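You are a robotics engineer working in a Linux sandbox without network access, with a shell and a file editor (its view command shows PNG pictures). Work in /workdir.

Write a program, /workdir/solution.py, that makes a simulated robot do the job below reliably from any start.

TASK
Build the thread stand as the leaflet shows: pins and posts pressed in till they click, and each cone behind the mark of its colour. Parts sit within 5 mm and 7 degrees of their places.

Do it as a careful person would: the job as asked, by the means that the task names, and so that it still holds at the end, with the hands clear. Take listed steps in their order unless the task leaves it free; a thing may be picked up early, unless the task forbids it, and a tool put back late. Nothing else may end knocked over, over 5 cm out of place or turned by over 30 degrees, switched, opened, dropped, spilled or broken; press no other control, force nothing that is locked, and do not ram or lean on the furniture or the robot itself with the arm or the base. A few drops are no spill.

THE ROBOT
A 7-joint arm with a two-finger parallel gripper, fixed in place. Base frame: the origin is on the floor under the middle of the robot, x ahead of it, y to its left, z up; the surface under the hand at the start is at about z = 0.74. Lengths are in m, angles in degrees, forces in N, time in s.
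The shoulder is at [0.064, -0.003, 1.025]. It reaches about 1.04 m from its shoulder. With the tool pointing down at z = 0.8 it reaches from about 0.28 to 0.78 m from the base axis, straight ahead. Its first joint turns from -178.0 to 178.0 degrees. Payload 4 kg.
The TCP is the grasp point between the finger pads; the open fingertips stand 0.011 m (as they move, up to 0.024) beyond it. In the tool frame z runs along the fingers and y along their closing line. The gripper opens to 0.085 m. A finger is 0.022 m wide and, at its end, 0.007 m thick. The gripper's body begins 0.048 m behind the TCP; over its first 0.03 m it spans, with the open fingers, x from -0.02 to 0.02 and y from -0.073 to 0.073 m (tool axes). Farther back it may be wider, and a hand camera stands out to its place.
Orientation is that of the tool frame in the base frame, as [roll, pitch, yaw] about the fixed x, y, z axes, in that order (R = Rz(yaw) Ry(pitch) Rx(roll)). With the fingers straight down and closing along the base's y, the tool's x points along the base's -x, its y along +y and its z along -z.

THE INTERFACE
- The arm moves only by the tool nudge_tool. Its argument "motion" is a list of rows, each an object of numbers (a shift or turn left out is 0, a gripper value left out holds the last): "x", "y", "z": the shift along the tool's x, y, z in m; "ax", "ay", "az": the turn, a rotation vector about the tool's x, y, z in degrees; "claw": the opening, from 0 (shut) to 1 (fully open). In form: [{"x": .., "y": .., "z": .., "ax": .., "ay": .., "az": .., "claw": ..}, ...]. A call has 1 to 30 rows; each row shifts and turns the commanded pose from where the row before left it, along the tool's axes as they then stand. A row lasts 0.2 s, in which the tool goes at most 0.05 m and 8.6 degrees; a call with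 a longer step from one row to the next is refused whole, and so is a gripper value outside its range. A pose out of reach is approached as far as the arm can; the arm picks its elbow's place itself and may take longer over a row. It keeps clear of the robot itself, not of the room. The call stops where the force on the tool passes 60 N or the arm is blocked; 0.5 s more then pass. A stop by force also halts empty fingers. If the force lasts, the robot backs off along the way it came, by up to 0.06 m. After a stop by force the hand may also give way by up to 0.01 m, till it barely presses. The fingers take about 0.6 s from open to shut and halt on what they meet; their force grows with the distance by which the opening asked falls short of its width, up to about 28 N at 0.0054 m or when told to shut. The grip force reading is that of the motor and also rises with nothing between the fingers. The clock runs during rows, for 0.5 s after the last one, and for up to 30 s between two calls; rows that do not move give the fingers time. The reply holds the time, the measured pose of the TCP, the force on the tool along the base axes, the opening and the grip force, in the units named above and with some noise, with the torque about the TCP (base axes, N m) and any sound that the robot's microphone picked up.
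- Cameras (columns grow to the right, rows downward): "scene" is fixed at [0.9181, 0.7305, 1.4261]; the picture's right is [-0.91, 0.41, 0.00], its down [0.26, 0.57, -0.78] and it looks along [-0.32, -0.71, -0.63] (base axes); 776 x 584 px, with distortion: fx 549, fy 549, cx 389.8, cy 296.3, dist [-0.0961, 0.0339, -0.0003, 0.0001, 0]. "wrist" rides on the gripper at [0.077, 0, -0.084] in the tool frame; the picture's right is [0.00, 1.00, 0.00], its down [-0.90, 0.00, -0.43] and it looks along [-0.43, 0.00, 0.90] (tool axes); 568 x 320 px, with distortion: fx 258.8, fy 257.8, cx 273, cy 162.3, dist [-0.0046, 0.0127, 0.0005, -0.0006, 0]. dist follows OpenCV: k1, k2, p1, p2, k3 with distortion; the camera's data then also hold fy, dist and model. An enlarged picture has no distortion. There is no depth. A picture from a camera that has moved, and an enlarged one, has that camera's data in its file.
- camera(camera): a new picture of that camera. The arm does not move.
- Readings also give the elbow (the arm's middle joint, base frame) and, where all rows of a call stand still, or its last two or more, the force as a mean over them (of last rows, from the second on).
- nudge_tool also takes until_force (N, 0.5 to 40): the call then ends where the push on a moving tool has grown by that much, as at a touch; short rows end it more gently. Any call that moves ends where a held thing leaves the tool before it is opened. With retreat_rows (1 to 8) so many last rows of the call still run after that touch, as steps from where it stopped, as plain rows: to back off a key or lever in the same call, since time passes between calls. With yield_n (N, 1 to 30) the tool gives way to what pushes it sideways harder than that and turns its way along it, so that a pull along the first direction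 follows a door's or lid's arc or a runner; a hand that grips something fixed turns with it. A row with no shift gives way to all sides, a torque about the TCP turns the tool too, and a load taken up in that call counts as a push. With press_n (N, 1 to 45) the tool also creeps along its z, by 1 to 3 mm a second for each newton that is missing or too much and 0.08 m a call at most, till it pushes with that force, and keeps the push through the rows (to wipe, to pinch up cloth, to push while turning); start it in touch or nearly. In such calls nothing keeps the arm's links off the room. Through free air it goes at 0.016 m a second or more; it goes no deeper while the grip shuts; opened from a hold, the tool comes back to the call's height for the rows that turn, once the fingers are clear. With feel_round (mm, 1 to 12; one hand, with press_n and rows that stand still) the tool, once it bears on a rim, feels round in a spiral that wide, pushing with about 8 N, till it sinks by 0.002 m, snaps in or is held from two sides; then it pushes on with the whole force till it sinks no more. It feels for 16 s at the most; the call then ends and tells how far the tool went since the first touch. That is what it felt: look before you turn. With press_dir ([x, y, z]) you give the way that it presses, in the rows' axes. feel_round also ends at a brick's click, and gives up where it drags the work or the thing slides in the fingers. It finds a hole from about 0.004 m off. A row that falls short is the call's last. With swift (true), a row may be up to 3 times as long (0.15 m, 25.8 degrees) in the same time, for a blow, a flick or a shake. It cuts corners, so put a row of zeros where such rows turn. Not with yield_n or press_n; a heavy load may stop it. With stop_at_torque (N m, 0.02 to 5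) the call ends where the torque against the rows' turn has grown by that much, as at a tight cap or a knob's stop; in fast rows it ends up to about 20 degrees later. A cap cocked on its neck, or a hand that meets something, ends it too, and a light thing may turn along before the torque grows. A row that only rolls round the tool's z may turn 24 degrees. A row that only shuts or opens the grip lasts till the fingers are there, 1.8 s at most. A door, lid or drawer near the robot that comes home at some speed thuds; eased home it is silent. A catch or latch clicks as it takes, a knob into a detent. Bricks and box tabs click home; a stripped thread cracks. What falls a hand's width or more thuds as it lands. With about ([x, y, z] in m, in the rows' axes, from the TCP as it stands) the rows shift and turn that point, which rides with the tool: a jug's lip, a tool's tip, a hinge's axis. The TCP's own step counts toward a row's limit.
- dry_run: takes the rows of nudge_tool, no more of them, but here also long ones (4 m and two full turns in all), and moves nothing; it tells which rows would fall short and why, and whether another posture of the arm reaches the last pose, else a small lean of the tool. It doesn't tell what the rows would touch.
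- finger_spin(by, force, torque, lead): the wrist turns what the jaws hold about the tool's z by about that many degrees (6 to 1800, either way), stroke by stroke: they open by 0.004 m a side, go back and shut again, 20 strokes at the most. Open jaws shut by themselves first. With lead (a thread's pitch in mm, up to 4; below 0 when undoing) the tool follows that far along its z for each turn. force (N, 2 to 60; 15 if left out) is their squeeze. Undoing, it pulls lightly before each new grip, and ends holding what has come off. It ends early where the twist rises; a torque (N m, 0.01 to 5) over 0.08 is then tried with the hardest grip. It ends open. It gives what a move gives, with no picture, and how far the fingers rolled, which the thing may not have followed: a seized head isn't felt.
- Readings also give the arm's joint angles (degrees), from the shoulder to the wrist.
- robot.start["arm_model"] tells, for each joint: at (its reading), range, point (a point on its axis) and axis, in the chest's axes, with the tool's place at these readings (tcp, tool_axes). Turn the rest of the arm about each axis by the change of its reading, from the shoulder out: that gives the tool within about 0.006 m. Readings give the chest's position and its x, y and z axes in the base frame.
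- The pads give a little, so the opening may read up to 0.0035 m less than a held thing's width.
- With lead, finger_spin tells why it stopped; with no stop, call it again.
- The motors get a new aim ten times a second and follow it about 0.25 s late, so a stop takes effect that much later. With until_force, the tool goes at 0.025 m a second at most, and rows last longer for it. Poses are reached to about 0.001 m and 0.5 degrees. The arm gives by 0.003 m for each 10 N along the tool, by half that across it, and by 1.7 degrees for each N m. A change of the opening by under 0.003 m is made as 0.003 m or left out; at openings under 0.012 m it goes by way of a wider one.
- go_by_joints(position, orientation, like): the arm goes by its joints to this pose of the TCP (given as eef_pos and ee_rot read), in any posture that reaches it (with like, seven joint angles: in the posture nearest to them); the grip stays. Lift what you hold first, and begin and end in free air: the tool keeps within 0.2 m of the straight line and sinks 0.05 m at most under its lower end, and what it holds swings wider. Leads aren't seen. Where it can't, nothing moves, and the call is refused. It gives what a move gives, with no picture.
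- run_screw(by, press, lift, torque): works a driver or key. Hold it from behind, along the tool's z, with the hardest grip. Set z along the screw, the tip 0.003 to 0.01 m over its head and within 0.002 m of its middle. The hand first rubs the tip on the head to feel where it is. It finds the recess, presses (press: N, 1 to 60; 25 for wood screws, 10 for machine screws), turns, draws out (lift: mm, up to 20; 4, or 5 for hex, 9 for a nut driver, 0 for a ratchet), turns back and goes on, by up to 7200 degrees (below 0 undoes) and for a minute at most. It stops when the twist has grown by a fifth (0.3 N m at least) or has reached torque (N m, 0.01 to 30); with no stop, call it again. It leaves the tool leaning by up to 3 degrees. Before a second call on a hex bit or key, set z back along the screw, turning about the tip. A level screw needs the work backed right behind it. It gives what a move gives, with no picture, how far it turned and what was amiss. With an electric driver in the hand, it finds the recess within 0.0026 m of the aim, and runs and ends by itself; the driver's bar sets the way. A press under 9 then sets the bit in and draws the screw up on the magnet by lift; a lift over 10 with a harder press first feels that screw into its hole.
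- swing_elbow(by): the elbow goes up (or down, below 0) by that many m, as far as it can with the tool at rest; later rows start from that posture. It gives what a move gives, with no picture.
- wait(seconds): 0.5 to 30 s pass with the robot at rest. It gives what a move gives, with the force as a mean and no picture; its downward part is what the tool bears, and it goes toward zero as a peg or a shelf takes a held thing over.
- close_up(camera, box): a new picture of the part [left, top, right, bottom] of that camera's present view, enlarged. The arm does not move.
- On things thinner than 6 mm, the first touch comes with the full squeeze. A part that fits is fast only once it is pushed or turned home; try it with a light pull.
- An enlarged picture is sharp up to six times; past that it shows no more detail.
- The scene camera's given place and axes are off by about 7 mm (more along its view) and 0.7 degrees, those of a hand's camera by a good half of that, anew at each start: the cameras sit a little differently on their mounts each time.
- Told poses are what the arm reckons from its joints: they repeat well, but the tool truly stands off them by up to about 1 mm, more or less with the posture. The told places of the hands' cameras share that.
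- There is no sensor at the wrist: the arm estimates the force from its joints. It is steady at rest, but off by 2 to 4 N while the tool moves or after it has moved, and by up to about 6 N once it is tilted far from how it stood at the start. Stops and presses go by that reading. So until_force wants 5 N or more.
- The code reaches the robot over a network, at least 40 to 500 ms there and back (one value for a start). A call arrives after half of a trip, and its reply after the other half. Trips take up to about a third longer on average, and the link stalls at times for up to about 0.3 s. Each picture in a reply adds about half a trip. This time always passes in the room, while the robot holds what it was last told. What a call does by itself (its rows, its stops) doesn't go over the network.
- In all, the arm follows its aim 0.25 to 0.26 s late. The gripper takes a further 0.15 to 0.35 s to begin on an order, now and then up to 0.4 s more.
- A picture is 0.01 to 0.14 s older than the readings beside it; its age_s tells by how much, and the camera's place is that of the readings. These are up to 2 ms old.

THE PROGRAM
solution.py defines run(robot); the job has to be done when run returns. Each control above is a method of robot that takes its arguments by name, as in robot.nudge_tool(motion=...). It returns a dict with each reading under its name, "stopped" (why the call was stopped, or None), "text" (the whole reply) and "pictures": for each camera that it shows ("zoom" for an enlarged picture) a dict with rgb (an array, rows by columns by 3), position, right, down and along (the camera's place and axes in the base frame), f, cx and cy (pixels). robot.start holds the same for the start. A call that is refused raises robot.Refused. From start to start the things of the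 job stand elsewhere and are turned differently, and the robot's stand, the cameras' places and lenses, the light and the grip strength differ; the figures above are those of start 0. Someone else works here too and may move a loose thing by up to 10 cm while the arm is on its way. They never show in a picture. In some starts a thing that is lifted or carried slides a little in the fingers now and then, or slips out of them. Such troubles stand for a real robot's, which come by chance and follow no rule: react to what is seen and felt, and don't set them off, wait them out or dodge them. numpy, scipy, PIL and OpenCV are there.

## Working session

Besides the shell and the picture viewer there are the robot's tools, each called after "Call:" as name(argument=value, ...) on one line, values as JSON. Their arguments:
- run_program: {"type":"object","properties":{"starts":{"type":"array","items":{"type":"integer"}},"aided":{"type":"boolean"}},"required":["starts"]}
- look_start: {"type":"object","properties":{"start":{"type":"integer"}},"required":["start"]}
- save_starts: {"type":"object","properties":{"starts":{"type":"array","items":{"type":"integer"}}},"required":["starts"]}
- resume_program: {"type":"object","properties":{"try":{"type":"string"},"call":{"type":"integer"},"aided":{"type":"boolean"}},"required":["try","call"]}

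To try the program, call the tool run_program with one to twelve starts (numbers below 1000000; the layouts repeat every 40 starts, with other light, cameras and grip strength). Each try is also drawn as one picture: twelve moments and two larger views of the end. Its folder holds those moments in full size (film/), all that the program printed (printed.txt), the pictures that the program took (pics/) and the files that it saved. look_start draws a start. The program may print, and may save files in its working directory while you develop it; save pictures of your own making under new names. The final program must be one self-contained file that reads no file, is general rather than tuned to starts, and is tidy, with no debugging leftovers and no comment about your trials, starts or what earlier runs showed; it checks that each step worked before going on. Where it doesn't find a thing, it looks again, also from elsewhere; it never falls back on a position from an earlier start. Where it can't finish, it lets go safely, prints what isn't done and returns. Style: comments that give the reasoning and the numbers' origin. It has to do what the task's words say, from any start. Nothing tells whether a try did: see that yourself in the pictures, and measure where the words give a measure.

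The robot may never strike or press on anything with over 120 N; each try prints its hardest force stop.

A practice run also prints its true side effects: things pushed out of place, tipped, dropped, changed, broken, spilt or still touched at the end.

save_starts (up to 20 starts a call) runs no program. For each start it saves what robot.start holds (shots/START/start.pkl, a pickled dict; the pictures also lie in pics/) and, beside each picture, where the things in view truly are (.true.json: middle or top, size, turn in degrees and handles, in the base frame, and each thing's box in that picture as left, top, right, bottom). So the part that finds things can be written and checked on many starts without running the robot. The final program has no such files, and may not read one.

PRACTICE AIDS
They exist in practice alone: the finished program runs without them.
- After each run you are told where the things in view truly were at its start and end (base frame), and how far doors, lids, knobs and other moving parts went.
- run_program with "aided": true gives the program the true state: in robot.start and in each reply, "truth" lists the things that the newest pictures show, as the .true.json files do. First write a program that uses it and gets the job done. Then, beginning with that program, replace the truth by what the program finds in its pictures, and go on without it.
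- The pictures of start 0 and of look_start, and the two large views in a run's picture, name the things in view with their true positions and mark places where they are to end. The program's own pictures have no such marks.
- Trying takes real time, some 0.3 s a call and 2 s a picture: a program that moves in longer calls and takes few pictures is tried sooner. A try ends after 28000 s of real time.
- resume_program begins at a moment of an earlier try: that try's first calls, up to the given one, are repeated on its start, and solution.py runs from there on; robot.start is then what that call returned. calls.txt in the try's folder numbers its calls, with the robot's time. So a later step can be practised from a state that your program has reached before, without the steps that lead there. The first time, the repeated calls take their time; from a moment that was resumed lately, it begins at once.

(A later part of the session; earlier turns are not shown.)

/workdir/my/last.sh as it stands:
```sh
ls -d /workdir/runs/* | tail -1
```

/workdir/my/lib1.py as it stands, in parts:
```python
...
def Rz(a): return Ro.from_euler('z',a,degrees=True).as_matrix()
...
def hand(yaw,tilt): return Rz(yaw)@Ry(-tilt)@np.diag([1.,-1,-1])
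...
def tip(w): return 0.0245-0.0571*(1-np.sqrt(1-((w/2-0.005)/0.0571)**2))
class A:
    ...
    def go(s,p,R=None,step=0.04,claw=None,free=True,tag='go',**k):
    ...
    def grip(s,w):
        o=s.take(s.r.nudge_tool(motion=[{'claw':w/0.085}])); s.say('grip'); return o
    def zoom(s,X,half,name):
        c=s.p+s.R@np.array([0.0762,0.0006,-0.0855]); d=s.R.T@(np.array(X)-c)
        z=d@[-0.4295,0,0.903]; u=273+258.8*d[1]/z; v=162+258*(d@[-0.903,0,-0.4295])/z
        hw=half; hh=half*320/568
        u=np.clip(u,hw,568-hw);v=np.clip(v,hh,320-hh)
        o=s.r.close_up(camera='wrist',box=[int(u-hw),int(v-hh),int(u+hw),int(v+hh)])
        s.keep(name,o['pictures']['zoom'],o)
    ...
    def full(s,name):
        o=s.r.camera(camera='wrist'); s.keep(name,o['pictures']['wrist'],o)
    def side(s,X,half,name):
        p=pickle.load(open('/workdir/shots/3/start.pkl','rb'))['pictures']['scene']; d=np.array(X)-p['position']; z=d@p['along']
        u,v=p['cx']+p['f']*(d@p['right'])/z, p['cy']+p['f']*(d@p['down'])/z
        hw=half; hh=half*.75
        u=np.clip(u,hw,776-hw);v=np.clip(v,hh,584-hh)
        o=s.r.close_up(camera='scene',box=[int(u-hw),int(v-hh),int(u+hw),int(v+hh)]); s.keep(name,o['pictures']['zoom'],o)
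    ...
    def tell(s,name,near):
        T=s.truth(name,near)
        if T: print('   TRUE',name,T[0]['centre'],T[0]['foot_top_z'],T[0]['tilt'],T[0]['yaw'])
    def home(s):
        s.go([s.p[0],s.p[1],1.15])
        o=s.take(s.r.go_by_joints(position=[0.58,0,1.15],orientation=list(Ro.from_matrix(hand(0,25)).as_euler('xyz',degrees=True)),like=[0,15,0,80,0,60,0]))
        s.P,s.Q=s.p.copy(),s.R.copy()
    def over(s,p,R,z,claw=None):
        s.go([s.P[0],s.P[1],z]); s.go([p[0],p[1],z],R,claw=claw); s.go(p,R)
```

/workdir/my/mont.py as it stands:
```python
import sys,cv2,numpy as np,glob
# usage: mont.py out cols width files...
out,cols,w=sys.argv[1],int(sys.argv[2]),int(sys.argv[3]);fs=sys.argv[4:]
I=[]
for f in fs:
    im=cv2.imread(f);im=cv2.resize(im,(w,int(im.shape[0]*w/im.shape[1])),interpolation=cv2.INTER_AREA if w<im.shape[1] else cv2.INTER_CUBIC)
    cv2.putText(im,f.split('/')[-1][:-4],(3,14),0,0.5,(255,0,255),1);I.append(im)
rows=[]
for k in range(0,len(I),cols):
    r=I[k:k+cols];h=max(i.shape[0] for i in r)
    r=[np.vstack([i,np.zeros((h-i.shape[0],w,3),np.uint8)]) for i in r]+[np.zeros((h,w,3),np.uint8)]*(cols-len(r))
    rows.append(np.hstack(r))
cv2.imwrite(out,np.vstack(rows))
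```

Call:
resume_program(try="runs/009_start3", call=24, aided=true)

```text
start 3: the program ran to its end; ended at 137 s after 55 calls; force stops 0; side effects: none; picture: runs/010_start3/film.png
truly, at the start (base frame, m): thread stand base middle [0.75, -0.01, 0.751], turned 90.0 degrees; felted saucer middle [0.75, -0.225, 0.753], turned 90.0 degrees; cone holder middle [0.75, 0.247, 0.768], turned 90.0 degrees; red overlocker cone middle [0.66, 0.327, 0.803], turned 90.0 degrees; felted saucer middle [0.66, -0.225, 0.753], turned 90.0 degrees; cone holder middle [0.66, 0.247, 0.768], turned 90.0 degrees; yellow overlocker cone middle [0.57, 0.327, 0.803], turned 90.0 degrees; felted saucer middle [0.57, -0.225, 0.753], turned 90.0 degrees; cone holder middle [0.57, 0.247, 0.768], turned 90.0 degrees; blue overlocker cone middle [0.75, 0.327, 0.803], turned 90.0 degrees; thread guide middle [0.66, -0.365, 0.761], turned 180.0 degrees; spool pin middle [0.75, 0.187, 0.81], turned 90.0 degrees; spool pin middle [0.66, 0.187, 0.81], turned 90.0 degrees; spool pin middle [0.57, 0.187, 0.81], turned 90.0 degrees; tall post middle [0.69, -0.305, 0.864], turned 90.0 degrees; tall post middle [0.59, -0.305, 0.864], turned 90.0 degrees
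truly, at the end (base frame, m): thread stand base middle [0.69, -0.01, 0.751], turned 90.0 degrees; felted saucer middle [0.75, -0.225, 0.753], turned 90.0 degrees; cone holder middle [0.75, 0.247, 0.768], turned 90.0 degrees; red overlocker cone middle [0.66, 0.327, 0.803], turned 90.0 degrees; felted saucer middle [0.66, -0.225, 0.753], turned 90.0 degrees; cone holder middle [0.66, 0.247, 0.768], turned 90.0 degrees; yellow overlocker cone middle [0.57, 0.327, 0.803], turned 90.0 degrees; felted saucer middle [0.57, -0.225, 0.753], turned 90.0 degrees; cone holder middle [0.57, 0.247, 0.768], turned 90.0 degrees; blue overlocker cone middle [0.75, 0.327, 0.803], turned 90.0 degrees; thread guide middle [0.66, -0.365, 0.761], turned 180.0 degrees; spool pin middle [0.686, 0.068, 0.811], turned 75.0 degrees; spool pin middle [0.687, -0.01, 0.811], turned 75.0 degrees; spool pin middle [0.75, -0.097, 0.761], turned -79.0 degrees; tall post middle [0.69, -0.305, 0.864], turned 90.0 degrees; tall post middle [0.59, -0.305, 0.864], turned 90.0 degrees
] F [-0.1, -0.8, 0.2] w 0.0404 0.2 j [  4  44  10  82 -11  40  10] 
   TRUE pin [0.688, -0.01, 0.811] [0.748, 0.873] 3 75.0
go [ 0.6891 -0.0091  0.9181] e [ -1.9   0.  -11.9] [ 0.1  1.1 -0.1] F [-0.2, -0.7, -0.6] w 0.0404 0.0 j [  5  39  11  76 -10  50   8] 
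go [0.5693 0.1879 0.9234] e [-0.7  0.9 -6.6] [ 0.2  0.6 -0.2] F [0.7, -1.8, -0.5] w 0.0404 0.1 j [26 29  8 94 -4 43 -2] 
go [0.5697 0.1876 0.9145] e [-0.3  0.6 -3.5] [ 0.2  0.6 -0.2] F [0.7, -0.4, 1.8] w 0.0404 0.0 j [26 29  7 95 -4 41 -2] 
go [0.5698 0.1872 0.845 ] e [-0.2  0.2 -3. ] [ 0.1  0.4 -0.1] F [0.2, -0.1, 1.5] w 0.0404 0.0 j [ 25  35   6 100  -5  31  -1] 
grip [0.5698 0.187  0.8462] e [-0.1 -0.1 -0.6] [-0.2 -0.2 -0.1] F [-0.4, -0.4, 1.3] w 0.0076 31.9 j [ 25  35   7 100  -5  30  -2] ['mean force: [-0.21, -0.44, 1.25]']
go [0.5698 0.1874 0.8869] e [-0.2  0.4 -1.1] [-0.2 -0.2 -0.1] F [0.5, 0.0, -1.7] w 0.0076 32.0 j [26 32  7 98 -4 36 -2] 
go [0.5698 0.1871 0.9994] e [-0.1 -0.1 -0.6] [-0.1 -0.1 -0. ] F [-0.3, -0.9, -2.1] w 0.0076 31.7 j [26 24  8 87 -2 55 -4] 
go [ 0.6831 -0.0864  0.9987] e [ 0.1 -0.1 -1.3] [0.2 0.1 0.1] F [-0.2, 0.7, -0.7] w 0.0076 32.0 j [ -2  36  13  68 -12  63  16] 
go [ 0.683  -0.0859  0.8658] e [ 0.   0.4 -0.4] [0.2 0.1 0.1] F [0.7, -0.9, -0.4] w 0.0076 31.7 j [ -4  43  10  80 -14  44  19] 
   TRUE pin [0.683, -0.085, 0.83] [0.768, 0.893] 0 75.0
go [ 0.6834 -0.0861  0.8599] e [ 0.4  0.2 29.7] [0.1 0.1 0. ] F [-0.1, -1.2, 0.5] w 0.0076 32.3 j [ -4  43  10  80 -14  43  19] ["stopped in row 5: the force on the tool changed by as much as was asked; the commanded pose now lies on the row's line, as far along as the tool got"]
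   TRUE pin [0.684, -0.086, 0.825] [0.762, 0.887] 0 75.0
press [ 0.6788 -0.0907  0.859 ] e [-4.6 -4.6 -0.9] [-0.3 -1.  -0.1] F [4.0, -1.2, 7.3] w 0.0076 31.4 j [ -4  42   9  83 -14  40  20] ['mean force: [0.47, -0.61, 7.47]', 'the tool went since the first touch: [-0.005, -0.0046, -0.001]']
   TRUE pin [0.68, -0.09, 0.825] [0.762, 0.887] 1 75.0
go [ 0.6786 -0.0907  0.859 ] e [-0.2  0.   0. ] [-0.   0.1 -0. ] F [3.9, -1.2, 7.0] w 0.0076 31.9 j [ -4  42   9  83 -14  40  20] ['mean force: [3.86, -1.26, 6.94]']
grip [ 0.6784 -0.0908  0.859 ] e [-0.4 -0.1  0. ] [-0.   0.1 -0. ] F [1.4, -0.5, 0.5] w 0.0404 0.1 j [ -4  42   9  83 -14  41  20] ['mean force: [1.43, -0.47, 0.52]']
go [ 0.6762 -0.0891  0.9126] e [-2.2  1.7 -6.4] [0.1 0.9 0. ] F [0.3, -1.2, -0.7] w 0.0404 0.1 j [ -4  39  10  78 -12  49  18] 
   TRUE pin [0.75, -0.097, 0.761] [0.737, 0.784] 107 -79.0
```

```bash
cd /workdir; r=$(sh my/last.sh); grep -v '^go.*\] $' $r/printed.txt | cut -c1-330 | head -n 24; wc -l $r/calls.txt
```

```text
grip [0.7496 0.1863 0.8476] e [-0.3 -0.3 -0.2] [-0.1  0.1 -0. ] F [-0.6, -1.4, -0.2] w 0.0076 32.2 j [18 55  8 58 -8 53  5] ['mean force: [-0.05, -0.93, -0.04]']
   TRUE pin [0.687, 0.068, 0.83] [0.768, 0.893] 0 75.0
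go [0.6857 0.0675 0.855 ] e [-0.3 -0.2 23.4] [-0.2 -0.2  0. ] F [-0.1, -1.0, -1.8] w 0.0076 31.9 j [ 14  44  13  81 -11  41   1] ["stopped in row 7: the force on the tool changed by as much as was asked; the commanded pose now lies on the row's line, as far along as the tool got"]
   TRUE pin [0.686, 0.068, 0.818] [0.755, 0.88] 1 75.0
push [0.6858 0.0675 0.8551] e [0.1 0.  3.1] [-0.   0.1 -0. ] F [-1.2, -0.9, 2.8] w 0.0076 31.3 j [ 14  44  13  81 -11  41   1] 
push [0.6857 0.0676 0.8541] e [0.  0.1 5.1] [0.1 0.1 0. ] F [-1.6, -1.4, 4.6] w 0.0076 31.6 j [ 14  44  13  81 -11  41   1] 
push [0.6862 0.0677 0.8531] e [0.5 0.2 7.1] [ 0.  -0.1 -0. ] F [-0.9, -2.1, 7.4] w 0.0076 31.9 j [ 14  44  13  81 -11  41   1] 
push [0.6872 0.068  0.8522] e [1.5 0.5 9.2] [ 0.  -0.2  0. ] F [-0.9, -1.7, 9.6] w 0.0076 31.7 j [ 14  44  13  81 -11  41   1] 
push [0.6873 0.0677 0.8516] e [ 1.6  0.2 11.6] [ 0.  -0.5 -0. ] F [-0.9, -2.2, 12.6] w 0.0076 31.8 j [ 14  44  13  82 -11  40   1] 
push [0.6873 0.0675 0.8478] e [ 1.6  0.  10.8] [ 0.1 -0.5  0. ] F [-0.8, -1.3, 11.8] w 0.0076 31.9 j [ 14  44  13  82 -11  40   1] ['heard: snap']
push [0.6874 0.0674 0.8478] e [ 1.7 -0.1 13.8] [ 0.1 -0.5  0. ] F [-1.6, -1.3, 14.6] w 0.0076 31.9 j [ 14  44  12  82 -11  40   1] 
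push [0.6888 0.0676 0.8477] e [ 3.1  0.1 16.7] [ 0.  -0.8  0. ] F [-1.6, -2.1, 18.4] w 0.0076 32.2 j [ 14  44  13  82 -11  39   1] 
push [0.6892 0.0676 0.8476] e [ 3.5  0.1 19.6] [ 0.1 -1.   0. ] F [-2.3, -1.6, 22.6] w 0.0076 31.6 j [ 14  44  12  82 -11  39   1] 
push [0.6894 0.0674 0.8474] e [ 3.7 -0.1 22.4] [ 0.1 -1.2  0. ] F [-2.3, -2.0, 25.7] w 0.0076 31.8 j [ 14  44  12  82 -11  38   1] 
push [0.6897 0.0675 0.838 ] e [ 4.  0. 16.] [ 0.1 -1.   0. ] F [-1.0, -2.3, 19.0] w 0.0076 31.0 j [ 14  45  12  82 -11  38   2] 
push [0.6897 0.0674 0.838 ] e [ 4.  -0.1 19. ] [ 0.1 -1.   0. ] F [-1.6, -2.5, 22.2] w 0.0076 31.9 j [ 14  45  12  82 -11  38   2] 
push [0.6898 0.0673 0.838 ] e [ 4.1 -0.2 22. ] [ 0.1 -1.1  0. ] F [-3.4, -2.6, 26.3] w 0.0076 31.8 j [ 14  45  12  82 -11  38   2] 
push [0.6899 0.0674 0.8305] e [ 4.2 -0.1 17.5] [ 0.1 -1.   0. ] F [-0.4, -1.4, 19.8] w 0.0076 32.1 j [ 14  46  12  83 -11  37   2] 
   TRUE pin [0.689, 0.068, 0.811] [0.748, 0.873] 4 75.0
grip [0.6891 0.0675 0.8308] e [-0.8  0.1  0.3] [ 0.  -0.2  0. ] F [0.3, -1.2, 1.6] w 0.0404 0.1 j [ 14  46  12  82 -11  38   1] ['mean force: [0.3, -0.93, 1.3]']
   TRUE pin [0.688, 0.068, 0.811] [0.748, 0.873] 2 75.0
grip [0.6604 0.1871 0.8479] e [ 0.3  0.  -0. ] [-0.1  0.1  0.4] F [1.8, -0.9, 0.7] w 0.0076 31.7 j [22 44  8 81 -7 40  3] ['mean force: [1.73, -0.83, 0.78]']
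   TRUE pin [0.687, -0.009, 0.83] [0.768, 0.893] 0 75.0
go [ 0.6867 -0.0103  0.8541] e [-0.3 -1.  22.2] [-0.1 -0.1 -0.2] F [0.2, -2.5, -2.5] w 0.0076 31.9 j [  5  43  10  82 -12  41   9] ["stopped in row 7: the force on the tool changed by as much as was asked; the commanded pose now lies on the row's line, as far along as the tool got"]
79 /workdir/runs/010_start3/calls.txt
```

```bash
cd /workdir; r=$(sh my/last.sh); grep -v '^go.*\] $' $r/printed.txt | cut -c1-230 | sed -n 25,31p; grep -n 'press' $r/calls.txt | head
```

```text
   TRUE pin [0.687, -0.01, 0.817] [0.754, 0.879] 1 75.0
press [ 0.6935 -0.0102  0.8011] e [  6.8   0.1 -53. ] [-0.2 -1.6  0.5] F [-1.8, -3.0, 23.8] w 0.0076 32.0 j [  4  48   9  84 -12  32  11] ['mean force: [-1.73, -3.35, 18.8]', 'heard: snap']
   TRUE pin [0.691, -0.01, 0.81] [0.748, 0.873] 5 75.0
go [ 0.6936 -0.0103  0.8011] e [ 0.1 -0.1  0. ] [-0.   0.1 -0. ] F [-1.9, -2.9, 24.3] w 0.0076 32.4 j [  4  48   9  84 -12  32  11] ['mean force: [-1.96, -2.93, 24.27]']
grip [ 0.693  -0.0097  0.8013] e [-0.5  0.5  0.2] [-0.1 -0.5  0.1] F [-1.7, -0.6, 0.7] w 0.0404 0.0 j [  4  47   9  85 -12  31  11] ['mean force: [-1.56, -1.53, 0.57]']
   TRUE pin [0.688, -0.01, 0.811] [0.748, 0.873] 3 75.0
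grip [0.5698 0.187  0.8462] e [-0.1 -0.1 -0.6] [-0.2 -0.2 -0.1] F [-0.4, -0.4, 1.3] w 0.0076 31.9 j [ 25  35   7 100  -5  30  -2] ['mean force: [-0.21, -0.44, 1.25]']
```

```bash
cd /workdir; cat my/lib1.py > solution.py; cat >> solution.py <<'EOF'
def run(robot):
    a=A(robot)
    B=np.array([0.686,-0.0103,0.762])
    hole=lambda y:B+[0,y,0]
    def press():
        xy=a.p[:2].copy()
        for k in range(14):
            a.go(a.P-[*(0.8*(a.p[:2]-xy)),0.003],step=0.005,free=False,tag='push')
            if a.o['contact_force'][2]>42 or 'snap' in a.o['text']: break
        a.go([*xy,a.p[2]],step=.01,free=False,tag='relax')
    def rods(name,G,H,R0,R1,z):
        a.over(G+[0,0,0.07],R0,z,claw=0.04)
        a.zoom(G+[0,0,0.0],70,name+'look')
        a.go(G,step=0.02); a.grip(0)
        dz=a.p[2]-0.748
        a.go(G+[0,0,0.04],step=0.01)
        a.over(H+[0,0,dz+0.006],R1,z); a.tell(name[:-1],a.p)
        a.full(name+'held')
        a.go(H+[0,0,dz-0.03],R1,step=0.004,until_force=6); a.tell(name[:-1],a.p)
        press(); a.tell(name[:-1],a.p)
        a.grip(0.04); a.go(a.p+[0,0,0.06]); a.tell(name[:-1],a.p)
    for i,(x,y) in enumerate([(0.75,0.078),(0.66,0),(0.57,-0.078)]):
        rods('pin%d'%i,np.array([x,0.187,0.848]),hole(y),hand(15,15),hand(0,15),1.0)
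    def ring(name,X,gz,R0,R1,w,H,z,seat,top):
        # X: foot of the part; gz: the grip height over it; the pad point that grips lies 8 mm from the tip
        off=np.array([0,0,tip(w)-0.008]) if name[0]=='s' else np.array([0,0,tip(w)-0.014])
        G=X+[0,0,gz]-R0@off
        a.over(G+[0,0,0.06],R0,z,claw=min(0.085,w+0.014))
        a.zoom(X+[0,0,top],80,name+'look')
        a.go(G,step=0.015); a.grip(0); rel=a.R.T@(X-a.p); a.tell(name[:-1],X)
        a.go(G+[0,0,0.03],step=0.01); a.tell(name[:-1],X)
        T=np.array([H[0],H[1],0.873+0.008])-R1@rel
        a.over(T+[-0.035,0,0.0],R1,max(z,T[2])); a.full(name+'held')
        a.go(T); a.go(T); a.tell(name[:-1],H); a.zoom(np.array([H[0],H[1],0.881+top]),80,name+'hover')
        a.go(T-[0,0,0.881-seat+0.01],step=0.006,until_force=6); a.tell(name[:-1],H)
        a.side(H+[0,0,0.07],70,name+'side')
        a.grip(min(0.085,w+0.012)); a.go(T+[0,0,0.0]); a.tell(name[:-1],H)
    for i,(x,y) in enumerate([(0.75,0.078),(0.66,0),(0.57,-0.078)]):
        ring('saucer%d'%i,np.array([x,-0.225,0.748]),0.0085,hand(-60 if i<2 else -80,35),hand(0,35),0.054,hole(y),0.92,0.762,0.011)
    for i,(x,y) in enumerate([(0.75,0.078),(0.66,0),(0.57,-0.078)]):
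        ring('holder%d'%i,np.array([x,0.247,0.748]),0.024,hand(75,32),hand(0,32),0.033,hole(y),0.94,0.773,0.04)
    for i,(x,y) in enumerate([(0.66,-0.078),(0.57,0),(0.75,0.078)]):
        ring('cone%d'%i,np.array([x,0.327,0.748]),0.085,hand(30 if i!=1 else 60,25),hand(0,25),0.044,hole(y),1.0,0.773,0.11)
    for i,(x,y) in enumerate([(0.69,0.135),(0.59,-0.135)]):
        rods('post%d'%i,np.array([x,-0.305,0.95]),hole(y),hand(-25,20),hand(0,20),1.11)
    R0=hand(0,15); X=np.array([0.66,-0.365,0.756]); G=X+[0,0,0.005]-R0@[0,0,tip(0.022)-0.008]
    a.over(G+[0,0,0.08],R0,1.03,claw=0.04); a.full('guidelook')
    a.go(G,step=0.015); a.grip(0); rel=a.R.T@(X-a.p)
    a.go(G+[0,0,0.03],step=0.01); a.tell('guide',X)
    R1=hand(-90,15); T=np.array([B[0],B[1],0.988])-R1@rel
    a.over(T,R1,1.03); a.go(T); a.full('guideheld'); a.tell('guide',B); a.tell('post',hole(.135)); a.tell('post',hole(-.135))
    a.go(T-[0,0,0.035],step=0.004,until_force=6); a.tell('guide',B)
    a.side(B+[0,0,.15],130,'guideside')
    a.grip(0.04); a.go(a.p+[0,0,0.05]); a.tell('guide',B); a.full('end')
EOF
```

```text
(no output)
```

Call:
resume_program(try="runs/009_start3", call=24, aided=true)

```text
start 3: the program ran to its end; ended at 474 s after 276 calls; force stops 0; side effects: none; picture: runs/011_start3/film.png
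truly, at the start (base frame, m): thread stand base middle [0.75, -0.01, 0.751], turned 90.0 degrees; felted saucer middle [0.75, -0.225, 0.753], turned 90.0 degrees; cone holder middle [0.75, 0.247, 0.768], turned 90.0 degrees; red overlocker cone middle [0.66, 0.327, 0.803], turned 90.0 degrees; felted saucer middle [0.66, -0.225, 0.753], turned 90.0 degrees; cone holder middle [0.66, 0.247, 0.768], turned 90.0 degrees; yellow overlocker cone middle [0.57, 0.327, 0.803], turned 90.0 degrees; felted saucer middle [0.57, -0.225, 0.753], turned 90.0 degrees; cone holder middle [0.57, 0.247, 0.768], turned 90.0 degrees; blue overlocker cone middle [0.75, 0.327, 0.803], turned 90.0 degrees; thread guide middle [0.66, -0.365, 0.761], turned 180.0 degrees; spool pin middle [0.75, 0.187, 0.81], turned 90.0 degrees; spool pin middle [0.66, 0.187, 0.81], turned 90.0 degrees; spool pin middle [0.57, 0.187, 0.81], turned 90.0 degrees; tall post middle [0.69, -0.305, 0.864], turned 90.0 degrees; tall post middle [0.59, -0.305, 0.864], turned 90.0 degrees
truly, at the end (base frame, m): thread stand base middle [0.69, -0.01, 0.751], turned 90.0 degrees; felted saucer middle [0.686, 0.068, 0.767], turned 150.0 degrees; red overlocker cone middle [0.685, -0.088, 0.828], turned 60.0 degrees; felted saucer middle [0.686, -0.01, 0.767], turned 150.0 degrees; yellow overlocker cone middle [0.686, -0.011, 0.828], turned 30.0 degrees; felted saucer middle [0.686, -0.088, 0.767], turned 168.0 degrees; blue overlocker cone middle [0.686, 0.068, 0.828], turned 60.0 degrees; thread guide middle [0.686, -0.009, 0.968], turned 90.0 degrees; tall post middle [0.685, 0.125, 0.865], turned 114.0 degrees; tall post middle [0.686, -0.145, 0.865], turned 115.0 degrees; thread stand leaflet middle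 [0.388, -0.091, 0.873], turned 90.0 degrees; cone board middle [0.66, 0.265, 0.754], turned 90.0 degrees; post board middle [0.66, -0.285, 0.754], turned 90.0 degrees
  76  -7  48  20] ['mean force: [1.29, 0.42, 1.24]']
go [ 0.6854 -0.1454  1.0108] e [-0.4  0.1  0.4] [0.1 0.  0. ] F [2.3, -0.2, -1.6] w 0.0404 0.1 j [-16  34   0  70  -7  57  19] 
   TRUE post [0.686, -0.145, 0.865] [0.748, 0.981] 0 115.0
go [ 0.685  -0.1456  1.0289] e [-0.6 -0.1 -1.1] [0.1 0.1 0. ] F [1.9, 0.2, -1.0] w 0.0404 0.1 j [-16  33   0  68  -7  60  18] 
go [ 0.6554 -0.3651  1.0295] e [-0.4 -0.1 -0.5] [ 0.2 -0.1  0.2] F [2.0, 1.0, 0.6] w 0.0404 0.0 j [-35  49   0  35  -9  83  36] 
go [ 0.655  -0.3648  0.8569] e [-0.8  0.2  0.3] [-0.3  0.3  0.1] F [0.8, -0.7, 1.4] w 0.0404 0.0 j [-36  54  -1  58  -9  56  40] 
go [ 0.6549 -0.3655  0.7766] e [-0.9 -0.5 -0. ] [-0.2  0.2  0.1] F [1.6, -0.6, 1.9] w 0.0404 0.1 j [-36  60  -1  62 -10  47  41] 
grip [ 0.6548 -0.3654  0.7767] e [-0.6 -0.2  0.1] [-0.1  0.1  0. ] F [1.5, -0.3, 1.3] w 0.0221 32.0 j [-36  60  -1  62 -10  47  41] ['mean force: [1.59, -0.59, 2.04]']
go [ 0.6551 -0.3652  0.8073] e [-0.7 -0.2  0.7] [-0.1  0.1  0. ] F [2.2, -1.9, -2.0] w 0.0221 31.8 j [-36  57  -1  60  -9  50  41] 
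   TRUE guide [0.661, -0.365, 0.791] [0.786, 0.796] 0 180.0
go [ 0.6553 -0.3652  1.0301] e [-0.2 -0.1  0.1] [-0.1  0.1  0. ] F [1.7, 1.0, -1.7] w 0.0221 31.7 j [-35  49   0  35  -8  84  36] 
go [ 0.6863 -0.0057  1.03  ] e [ 0.8 -0.7  0. ] [-0.2  0.1  0.1] F [1.0, -1.0, -0.4] w 0.0221 32.1 j [ 14  50  26  36  -5  96 -87] 
go [ 0.6859 -0.0052  1.0091] e [ 0.4 -0.2  0.4] [ 0.3 -0.2  0.1] F [1.7, -0.8, -0.8] w 0.0221 31.4 j [ 15  49  26  42  -5  92 -88] 
go [ 0.6858 -0.0054  1.0093] e [ 0.3 -0.4  0.6] [ 0.2 -0.1  0. ] F [1.5, -0.7, -0.4] w 0.0221 31.4 j [ 15  49  26  42  -5  92 -88] 
   TRUE guide [0.686, -0.01, 0.994] [0.988, 0.999] 0 90.0
   TRUE post [0.685, 0.125, 0.865] [0.748, 0.981] 0 114.0
   TRUE post [0.686, -0.145, 0.865] [0.748, 0.981] 0 115.0
go [ 0.6863 -0.0048  0.9839] e [ 0.8  0.2 10.2] [ 0.2 -0.1 -0.1] F [1.1, -1.3, 1.6] w 0.0221 31.4 j [ 16  50  26  46  -5  87 -88] ["stopped in row 13: the force on the tool changed by as much as was asked; the commanded pose now lies on the row's line, as far along as the tool got"]
   TRUE guide [0.686, -0.009, 0.968] [0.963, 0.973] 0 90.0
grip [ 0.6863 -0.0048  0.9839] e [0. 0. 0.] [0. 0. 0.] F [1.4, -1.2, 1.2] w 0.0404 0.1 j [ 16  50  26  46  -5  87 -88] ['mean force: [1.35, -1.14, 1.25]']
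go [ 0.6864 -0.0046  1.0337] e [ 0.1  0.2 -0.2] [0. 0. 0.] F [1.6, -0.6, -0.3] w 0.0404 0.1 j [ 14  49  26  36  -5  96 -87] 
   TRUE guide [0.686, -0.009, 0.968] [0.963, 0.973] 0 90.0
```

```bash
cd /workdir; r=$(sh my/last.sh); grep -v '^go.*\] $' $r/printed.txt | grep -v '^push.*\] $' | sed -e "s/j \[.*\] \[/[/; s/the force on the tool changed.*//; s/\['mean force[^']*'\]//; s/ e \[[^F]*F/ F/" | cut -c1-110 | sed -n '10,125p'
```

```text
grip [0.6606 0.1875 0.8479] F [0.7, -1.3, 1.4] w 0.0076 31.6 
   TRUE pin [0.685, -0.01, 0.83] [0.768, 0.893] 0 75.0
go [ 0.6866 -0.0111  0.8527] F [0.9, -1.4, 1.5] w 0.0076 31.6 ["stopped in row 9: 
   TRUE pin [0.686, -0.01, 0.815] [0.753, 0.878] 0 75.0
push [ 0.687  -0.011   0.8481] F [0.2, -0.8, 9.7] w 0.0076 31.8 ['heard: snap']
relax [ 0.6865 -0.0108  0.8481] F [2.5, -1.8, -0.2] w 0.0076 31.8 j [  5  44  11  82 -13  40  11] 
   TRUE pin [0.686, -0.01, 0.811] [0.748, 0.873] 0 75.0
grip [ 0.6855 -0.0102  0.8493] F [0.4, -1.3, -1.1] w 0.0404 0.0 
   TRUE pin [0.686, -0.01, 0.811] [0.748, 0.873] 0 75.0
grip [0.5703 0.1871 0.8479] F [0.7, -1.7, 1.5] w 0.0076 31.9 
   TRUE pin [0.686, -0.088, 0.83] [0.768, 0.893] 0 75.0
go [ 0.6857 -0.0887  0.8517] F [0.9, -0.6, 0.3] w 0.0076 31.3 ["stopped in row 9: 
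   TRUE pin [0.686, -0.088, 0.815] [0.752, 0.877] 0 75.0
push [ 0.6863 -0.0887  0.8477] F [-0.9, -0.4, 9.7] w 0.0076 31.4 ['heard: snap']
relax [ 0.6863 -0.0885  0.8477] F [1.6, -0.7, -1.1] w 0.0076 31.4 j [ -4  44  10  81 -15  41  20] 
   TRUE pin [0.686, -0.088, 0.811] [0.748, 0.873] 0 75.0
grip [ 0.6863 -0.0884  0.8488] F [0.7, -1.2, -0.1] w 0.0404 0.0 
   TRUE pin [0.686, -0.088, 0.811] [0.748, 0.873] 0 75.0
grip [ 0.7472 -0.2187  0.7707] F [-0.9, -0.8, 5.5] w 0.054 30.9 
   TRUE saucer [0.751, -0.225, 0.753] [0.748, 0.759] 0 90.0
   TRUE saucer [0.752, -0.226, 0.78] [0.774, 0.785] 0 90.0
   TRUE saucer [0.687, 0.069, 0.886] [0.88, 0.892] 0 150.0
go [0.6792 0.0684 0.7943] F [-1.2, -1.6, -0.2] w 0.054 30.8 ["stopped in row 30: 
   TRUE saucer [0.687, 0.069, 0.777] [0.771, 0.783] 1 150.0
grip [0.6807 0.0686 0.7942] F [-1.0, -0.2, -0.6] w 0.066 0.0 
   TRUE saucer [0.687, 0.068, 0.767] [0.762, 0.773] 0 150.0
grip [ 0.6572 -0.2186  0.7708] F [-2.0, 0.0, 8.1] w 0.054 30.6 
   TRUE saucer [0.661, -0.225, 0.753] [0.748, 0.759] 0 90.0
   TRUE saucer [0.661, -0.224, 0.778] [0.773, 0.784] 0 90.0
   TRUE saucer [0.687, -0.009, 0.886] [0.881, 0.892] 0 150.0
go [ 0.6791 -0.0097  0.7852] F [-1.1, -0.7, 1.0] w 0.054 30.4 ["stopped in row 3: 
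   TRUE saucer [0.687, -0.01, 0.768] [0.762, 0.773] 0 150.0
grip [ 0.6803 -0.0095  0.7851] F [-0.3, -1.1, 0.7] w 0.066 0.1 
   TRUE saucer [0.687, -0.01, 0.767] [0.762, 0.773] 0 150.0
grip [ 0.571  -0.2177  0.771 ] F [1.8, 1.5, 7.1] w 0.0528 31.9 
   TRUE saucer [0.573, -0.225, 0.753] [0.748, 0.759] 0 89.0
   TRUE saucer [0.57, -0.226, 0.779] [0.773, 0.784] 0 89.0
   TRUE saucer [0.688, -0.086, 0.886] [0.881, 0.892] 0 169.0
go [ 0.6773 -0.0872  0.7852] F [-0.4, -3.2, 2.9] w 0.0528 31.0 ["stopped in row 3: 
   TRUE saucer [0.686, -0.087, 0.768] [0.762, 0.773] 0 169.0
grip [ 0.6771 -0.0858  0.7849] F [0.9, -1.9, 0.3] w 0.066 0.2 
   TRUE saucer [0.686, -0.087, 0.767] [0.762, 0.773] 0 168.0
grip [0.749  0.2425 0.7803] F [0.6, 0.1, 4.1] w 0.0348 32.0 
   TRUE holder [0.75, 0.247, 0.768] [0.748, 0.788] 0 90.0
   TRUE holder [0.749, 0.247, 0.798] [0.778, 0.818] 0 90.0
   TRUE holder [0.686, 0.068, 0.901] [0.881, 0.921] 0 15.0
go [0.6812 0.0674 0.8054] F [0.9, -1.5, 1.9] w 0.0348 31.8 ["stopped in row 30: 
   TRUE holder [0.686, 0.067, 0.793] [0.773, 0.813] 0 15.0
grip [0.6802 0.0678 0.8053] F [1.1, -1.5, 1.1] w 0.0449 0.0 
   TRUE holder [0.685, 0.068, 0.793] [0.773, 0.813] 0 15.0
grip [0.6583 0.2416 0.7796] F [0.8, 0.9, 2.5] w 0.0348 32.0 
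   TRUE holder [0.66, 0.247, 0.768] [0.748, 0.788] 0 90.0
   TRUE holder [0.66, 0.247, 0.799] [0.779, 0.819] 0 90.0
   TRUE holder [0.686, -0.01, 0.901] [0.881, 0.922] 0 15.0
go [ 0.6799 -0.0097  0.8045] F [0.5, -0.8, 1.0] w 0.0348 32.0 ["stopped in row 30: 
   TRUE holder [0.686, -0.01, 0.793] [0.773, 0.813] 0 15.0
grip [ 0.6797 -0.0097  0.8044] F [0.3, -0.8, 0.4] w 0.0449 0.2 
   TRUE holder [0.685, -0.01, 0.793] [0.773, 0.813] 0 15.0
grip [0.5682 0.2423 0.78  ] F [0.7, -0.6, 3.5] w 0.0348 32.1 
   TRUE holder [0.57, 0.247, 0.768] [0.748, 0.788] 0 90.0
   TRUE holder [0.571, 0.246, 0.799] [0.779, 0.819] 0 90.0
   TRUE holder [0.686, -0.087, 0.901] [0.88, 0.921] 1 15.0
go [ 0.6803 -0.0876  0.8047] F [0.6, -0.3, 1.0] w 0.0348 31.5 ["stopped in row 30: 
   TRUE holder [0.685, -0.088, 0.793] [0.773, 0.813] 0 15.0
grip [ 0.6803 -0.0875  0.8047] F [0.7, 0.0, 0.6] w 0.0449 0.0 
   TRUE holder [0.685, -0.088, 0.793] [0.773, 0.813] 0 15.0
grip [0.6564 0.3251 0.8404] F [1.6, -0.2, 1.7] w 0.0424 31.4 
   TRUE cone [0.66, 0.327, 0.803] [0.748, 0.858] 0 90.0
   TRUE cone [0.66, 0.328, 0.833] [0.778, 0.888] 0 90.0
   TRUE cone [0.685, -0.088, 0.936] [0.881, 0.991] 0 60.0
go [ 0.6809 -0.0876  0.8654] F [0.2, -1.4, 1.3] w 0.0424 32.5 ["stopped in row 30: 
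   TRUE cone [0.685, -0.088, 0.793] [0.773, 0.813] 0 15.0
grip [ 0.6809 -0.0876  0.8654] F [0.5, -1.2, 0.8] w 0.0569 0.2 
   TRUE cone [0.685, -0.088, 0.828] [0.773, 0.883] 0 60.0
grip [0.569  0.3245 0.8407] F [1.4, -0.4, 2.0] w 0.0428 31.7 
   TRUE cone [0.57, 0.327, 0.803] [0.748, 0.858] 0 90.0
   TRUE cone [0.57, 0.327, 0.833] [0.778, 0.889] 0 90.0
   TRUE cone [0.685, -0.01, 0.793] [0.773, 0.813] 0 15.0
go [ 0.6837 -0.0102  0.8654] F [0.6, -0.9, 0.9] w 0.0428 31.9 ["stopped in row 30: 
   TRUE cone [0.687, -0.01, 0.793] [0.773, 0.813] 0 14.0
grip [ 0.6834 -0.0111  0.8656] F [1.0, 0.1, 0.2] w 0.0556 0.0 
   TRUE cone [0.686, -0.011, 0.793] [0.773, 0.813] 0 14.0
grip [0.7466 0.3249 0.8401] F [0.9, 0.3, 1.9] w 0.0428 31.6 
   TRUE cone [0.75, 0.327, 0.803] [0.748, 0.858] 0 90.0
   TRUE cone [0.75, 0.327, 0.833] [0.778, 0.888] 0 90.0
   TRUE cone [0.686, 0.068, 0.936] [0.881, 0.991] 0 60.0
go [0.6817 0.0679 0.8648] F [0.6, -0.5, 0.1] w 0.0428 32.0 ["stopped in row 30: 
   TRUE cone [0.686, 0.068, 0.793] [0.773, 0.813] 0 15.0
grip [0.6819 0.0676 0.8648] F [1.0, -0.4, -0.2] w 0.0556 0.1 
   TRUE cone [0.686, 0.068, 0.793] [0.773, 0.813] 0 16.0
grip [ 0.6905 -0.305   0.9501] F [0.6, 1.1, 1.6] w 0.01 32.7 
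   TRUE post [0.686, 0.125, 0.883] [0.767, 1.0] 0 115.0
go [0.6858 0.1247 0.9514] F [1.2, -0.4, 1.4] w 0.01 32.1 ["stopped in row 10: 
   TRUE post [0.686, 0.125, 0.866] [0.749, 0.982] 0 115.0
push [0.6854 0.1248 0.9502] F [-0.3, -1.2, 13.9] w 0.01 31.6 ['heard: snap']
relax [0.6854 0.1247 0.9502] F [1.5, -0.6, 1.0] w 0.01 32.2 j [ 14  36   1  78   5  47 -16] 
   TRUE post [0.685, 0.125, 0.865] [0.748, 0.981] 0 114.0
grip [0.6853 0.1247 0.9501] F [0.9, -0.7, 1.3] w 0.0404 0.0 
   TRUE post [0.685, 0.125, 0.865] [0.748, 0.981] 0 114.0
grip [ 0.5896 -0.3049  0.9501] F [0.6, -0.4, 1.0] w 0.01 31.7 
   TRUE post [0.686, -0.144, 0.884] [0.767, 1.0] 0 115.0
go [ 0.6865 -0.145   0.9516] F [1.1, 0.0, 0.9] w 0.01 31.3 ["stopped in row 11: 
   TRUE post [0.687, -0.145, 0.866] [0.749, 0.982] 0 115.0
push [ 0.6858 -0.1455  0.9505] F [-0.8, 0.6, 11.4] w 0.01 31.9 ['heard: snap']
relax [ 0.6857 -0.1455  0.9505] F [1.7, 0.3, 1.5] w 0.01 31.9 j [-16  36   0  77  -7  48  20] 
   TRUE post [0.686, -0.145, 0.865] [0.748, 0.981] 0 115.0
grip [ 0.6858 -0.1455  0.9504] F [1.2, 0.4, 1.0] w 0.0404 0.1 
   TRUE post [0.686, -0.145, 0.865] [0.748, 0.981] 0 115.0
grip [ 0.6548 -0.3654  0.7767] F [1.5, -0.3, 1.3] w 0.0221 32.0 
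   TRUE guide [0.661, -0.365, 0.791] [0.786, 0.796] 0 180.0
   TRUE guide [0.686, -0.01, 0.994] [0.988, 0.999] 0 90.0
   TRUE post [0.685, 0.125, 0.865] [0.748, 0.981] 0 114.0
   TRUE post [0.686, -0.145, 0.865] [0.748, 0.981] 0 115.0
go [ 0.6863 -0.0048  0.9839] F [1.1, -1.3, 1.6] w 0.0221 31.4 ["stopped in row 13: 
   TRUE guide [0.686, -0.009, 0.968] [0.963, 0.973] 0 90.0
grip [ 0.6863 -0.0048  0.9839] F [1.4, -1.2, 1.2] w 0.0404 0.1 
```

```bash
cd /workdir; r=$(sh my/last.sh); python my/mont.py my/v.png 4 480 $r/{saucer0look,saucer1held,saucer1hover,holder0look,holder1held,holder1hover,cone0look,cone1held,cone1hover,post0look,post1held,guidelook,guideheld,end,pin1held,pin1look,saucer1side,holder1side,cone2side,guideside}.png
```

```text
(no output)
```

View /workdir/my/v.png

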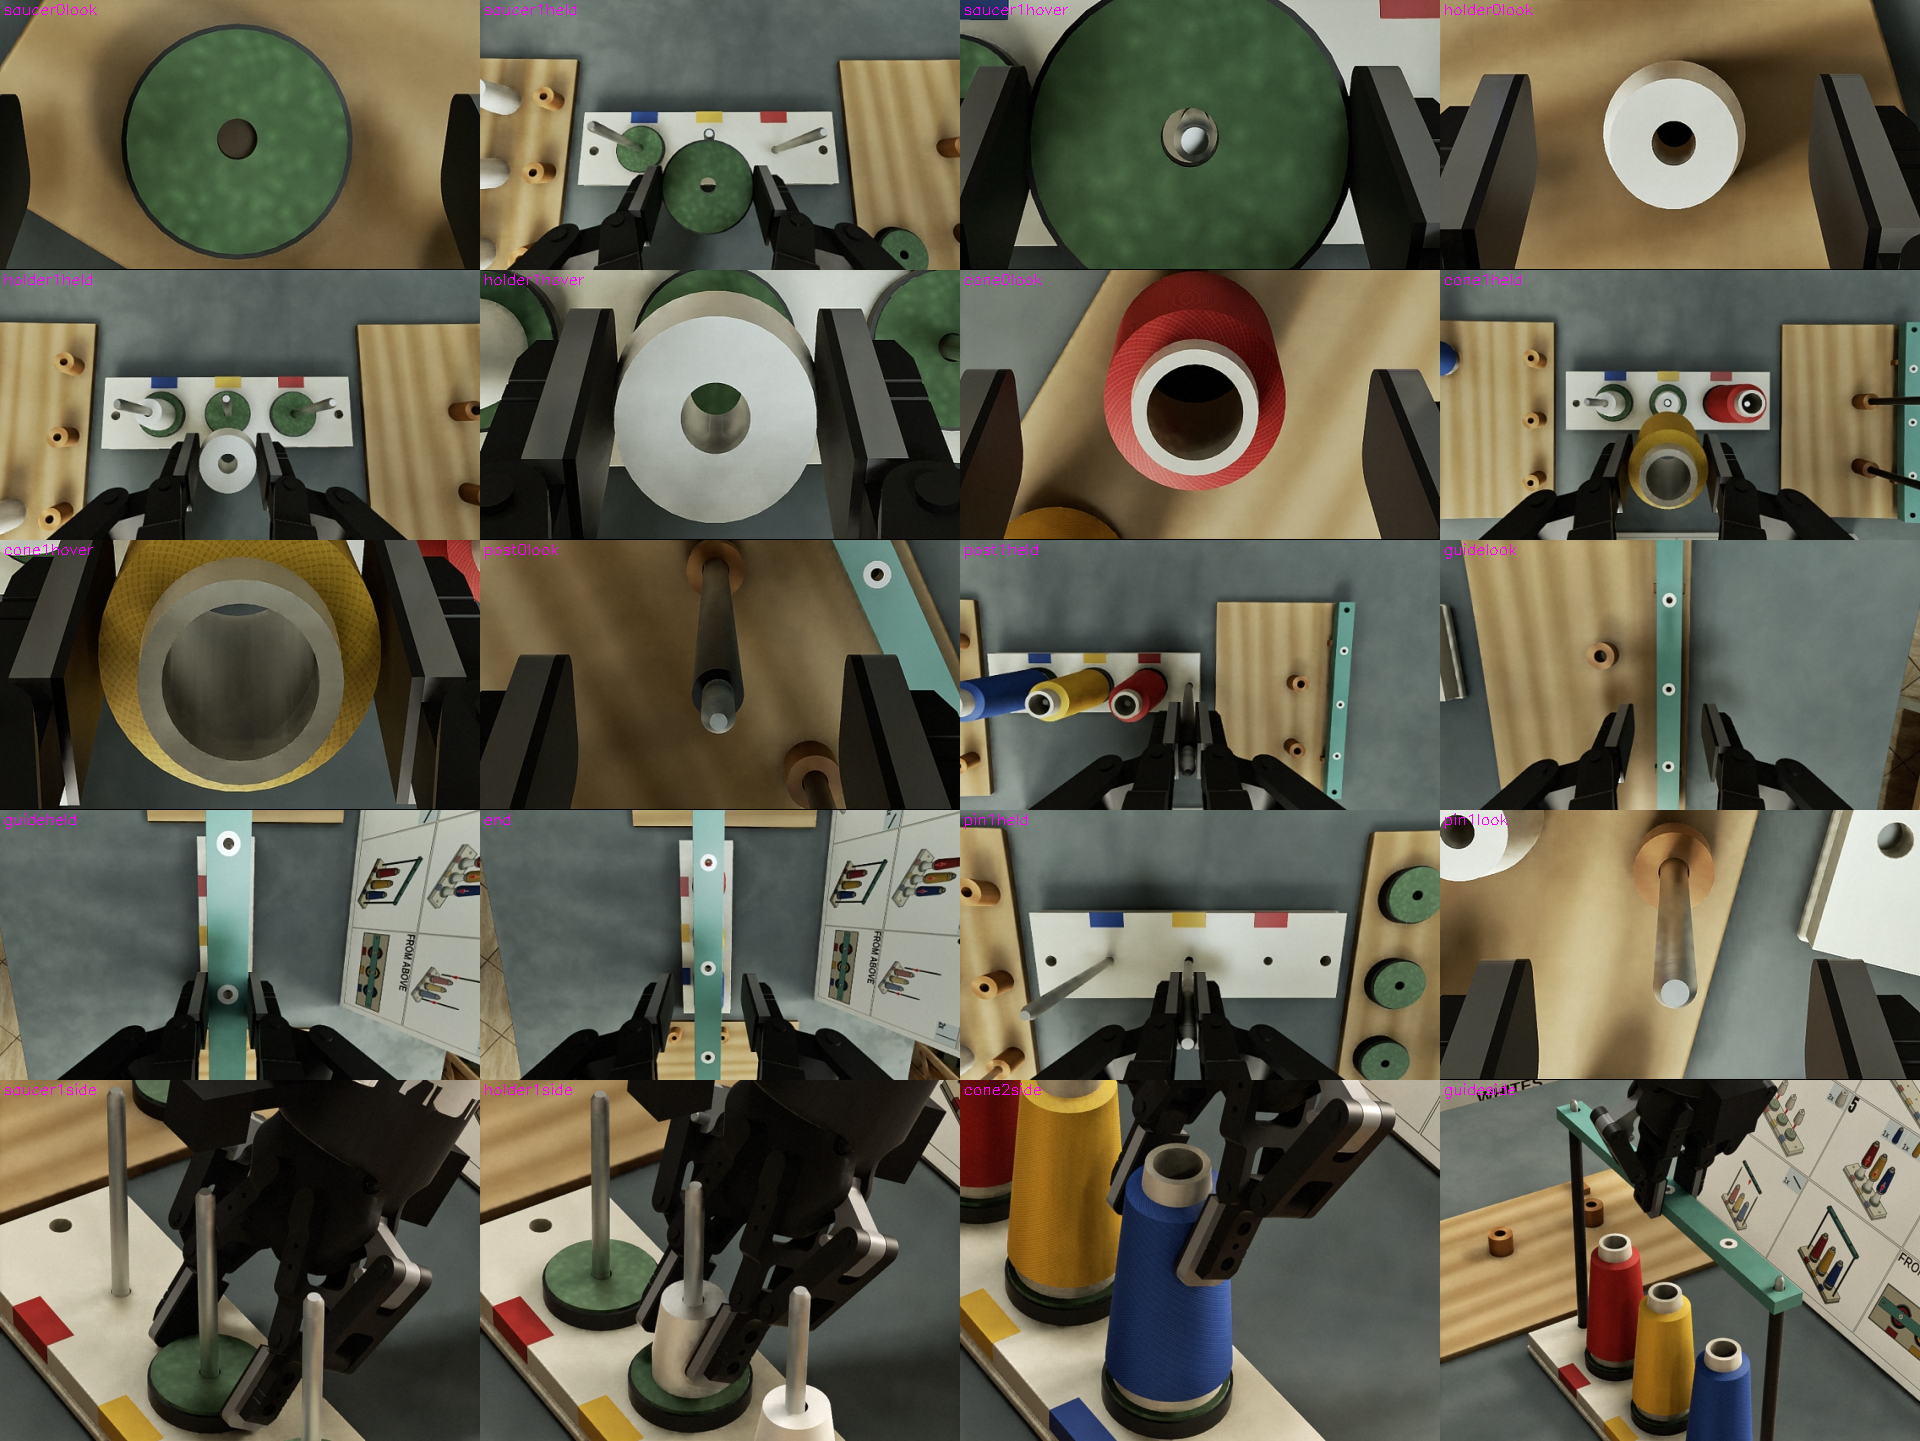

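```bash
cd /workdir; cat my/lib1.py > solution.py; cat >> solution.py <<'EOF'
class W(A):
    known=None; held=None; rel=None; LOG=None
    def log(s,*x): print(*x,file=s.LOG,flush=True)
    def take(s,o):
        A.take(s,o)
        if s.known is None:
            s.known=[dict(t) for t in o['truth']]; s.LOG=open('events.txt','w')
        seen=[]
        for n in set(t['name'] for t in o['truth']):
            new=[t for t in o['truth'] if t['name']==n]; old=[k for k in s.known if k['name']==n]
            if len(new)>len(old): s.known+= [dict(t) for t in new[len(old):]]; old=[k for k in s.known if k['name']==n]
            from scipy.optimize import linear_sum_assignment as L
            ex=lambda k: s.p+s.R@s.rel if k is s.held else np.array(k['centre'])
            C=np.array([[np.linalg.norm(ex(k)-t['centre'])**.5 for k in old] for t in new])
            for i,j in zip(*L(C)):
                t,k=new[i],old[j]; d=np.array(t['centre'])-ex(k)
                if np.linalg.norm(d)>0.0028 or abs(t['tilt']-k['tilt'])>2:
                    s.log(o['t'],'HELD' if k is s.held else 'loose',n,k['centre'],'->',t['centre'],'d',(d*1e3).round(),'tilt',k['tilt'],t['tilt'],'yaw',k['yaw'],t['yaw'],'tcp',s.p,'w',o['width'],o['stopped'],[l for l in o['text'].split('\n') if 'heard' in l])
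                    if k is s.held: s.rel=s.R.T@(np.array(t['centre'])-s.p)
                k.update(t)
        return o
    def hold(s,k): s.held=k; s.rel=s.R.T@(np.array(k['centre'])-s.p)
    def say(s,tag): pass
def run(robot):
    a=W(robot)
    try: job(a)
    except StopIteration: pass
    print(open('events.txt').read()[:600])
def job(a):
    a.home()
    find=lambda n:[k for k in a.known if k['name'].endswith(n) and not k.get('done')]
    base=find('base')[0]
    a.go([0.62,0,1.0],hand(0,25))
    b=np.array(base['centre']); x=b[0]+0.045
    a.go([x+0.02,b[1],0.80],hand(0,17)); a.go([x+0.02,b[1],0.7565],step=0.015)
    a.hold(base)
    a.go([x+0.008,b[1],0.7565],hand(0,14),step=0.01,free=False)
    a.go([0.775,b[1],0.750],hand(0,3),step=0.008,free=False)
    a.go([0.735,b[1],0.750],hand(0,-2),step=0.008,free=False)
    a.held=None
    a.go(a.p+[0.008,0,0.0],step=0.01,free=False); a.go(a.p+[0.0,0,0.05]); a.go([0.66,0,0.92],hand(0,15))
    a.log('--- pulled',base['centre'],base['yaw'])
    def hole(y): return np.array([*base['centre'][:2],0.762])+Rz(base['yaw']-90)@[-0.004,y,0]
    def foot(k): return np.array([*k['centre'][:2],k['foot_top_z'][0]])
    def press():
        xy=a.p[:2].copy(); F=0
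        for k in range(16):
            a.go(a.P-[*(0.8*(a.p[:2]-xy)),0.003],step=0.005,free=False); F=max(F,a.o['contact_force'][2])
            if a.o['contact_force'][2]>42 or 'snap' in a.o['text']: break
        a.log('press',F,'snap' in a.o['text'])
        a.go([*xy,a.p[2]],step=.01,free=False)
    def tight():
        if a.o['width']<0.003 or a.held['tilt']>10: a.log('LOST'); a.go(a.p+[0,0,0.02]); a.full('lost'); a.r.camera(camera='scene'); raise StopIteration
    def place(name,gz,R0,R1,w,y,z,seat,entry,back):
        k=find(name)[0]; off=np.array([0,0,tip(w)-back])
        for i in range(3):
            X=foot(k); G=X+[0,0,gz]-R0@off
            a.over(G+[0,0,0.06],R0,z if i==0 else a.P[2],claw=max(0.04,w+0.014))
            if np.linalg.norm(foot(k)-X)<0.002: break
        a.go(G,step=0.015); a.grip(0); a.hold(k)
        a.go(G+[0,0,0.04],step=0.01); tight()
        for i in range(3):
            H=hole(y); rel=a.R.T@(foot(k)-a.p); T=np.array([H[0],H[1],entry+0.008])-R1@rel
            a.over(T,R1,max(z,T[2]) if i==0 else T[2]); tight()
            if np.linalg.norm(foot(k)[:2]-hole(y)[:2])<0.0012: break
        a.go(T-[0,0,entry+0.008-seat+0.01],step=0.007,until_force=6)
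        if w<0.015: press()
        a.held=None; k['done']=1
        a.grip(max(0.04,w+0.012)); a.go(T+[0,0,0.0 if w>0.025 else 0.05])
        a.log('--- placed',name,(foot(k)-hole(y)).round(3),k['tilt'])
    for y in (0.078,0,-0.078): place('pin',0.1,hand(15,15),hand(0,15),0.008,y,1.0,0.748,0.762,0.024)
    for y in (0.078,0,-0.078): place('saucer',0.0095,hand(-70,35),hand(0,35),0.054,y,0.92,0.762,0.873,0.008)
    for y in (0.078,0,-0.078): place('holder',0.024,hand(75,32),hand(0,32),0.033,y,0.94,0.773,0.873,0.014)
    for c,y in (('red',-0.078),('yellow',0),('blue',0.078)): place(c+' overlocker cone',0.085,hand(45 if c!='blue' else 30,25),hand(0,25),0.044,y,1.0,0.773,0.873,0.014)
    for y in (0.135,-0.135): place('post',0.202,hand(-25,20),hand(0,20),0.01,y,1.11,0.748,0.762,0.024)
    g=find('guide')[0]
    place('guide',0.005,hand(g['yaw']%360-180,15),hand(base['yaw']-180,15),0.022,0,1.03,0.963,0.981,0.008)
EOF
```

```text
(no output)
```

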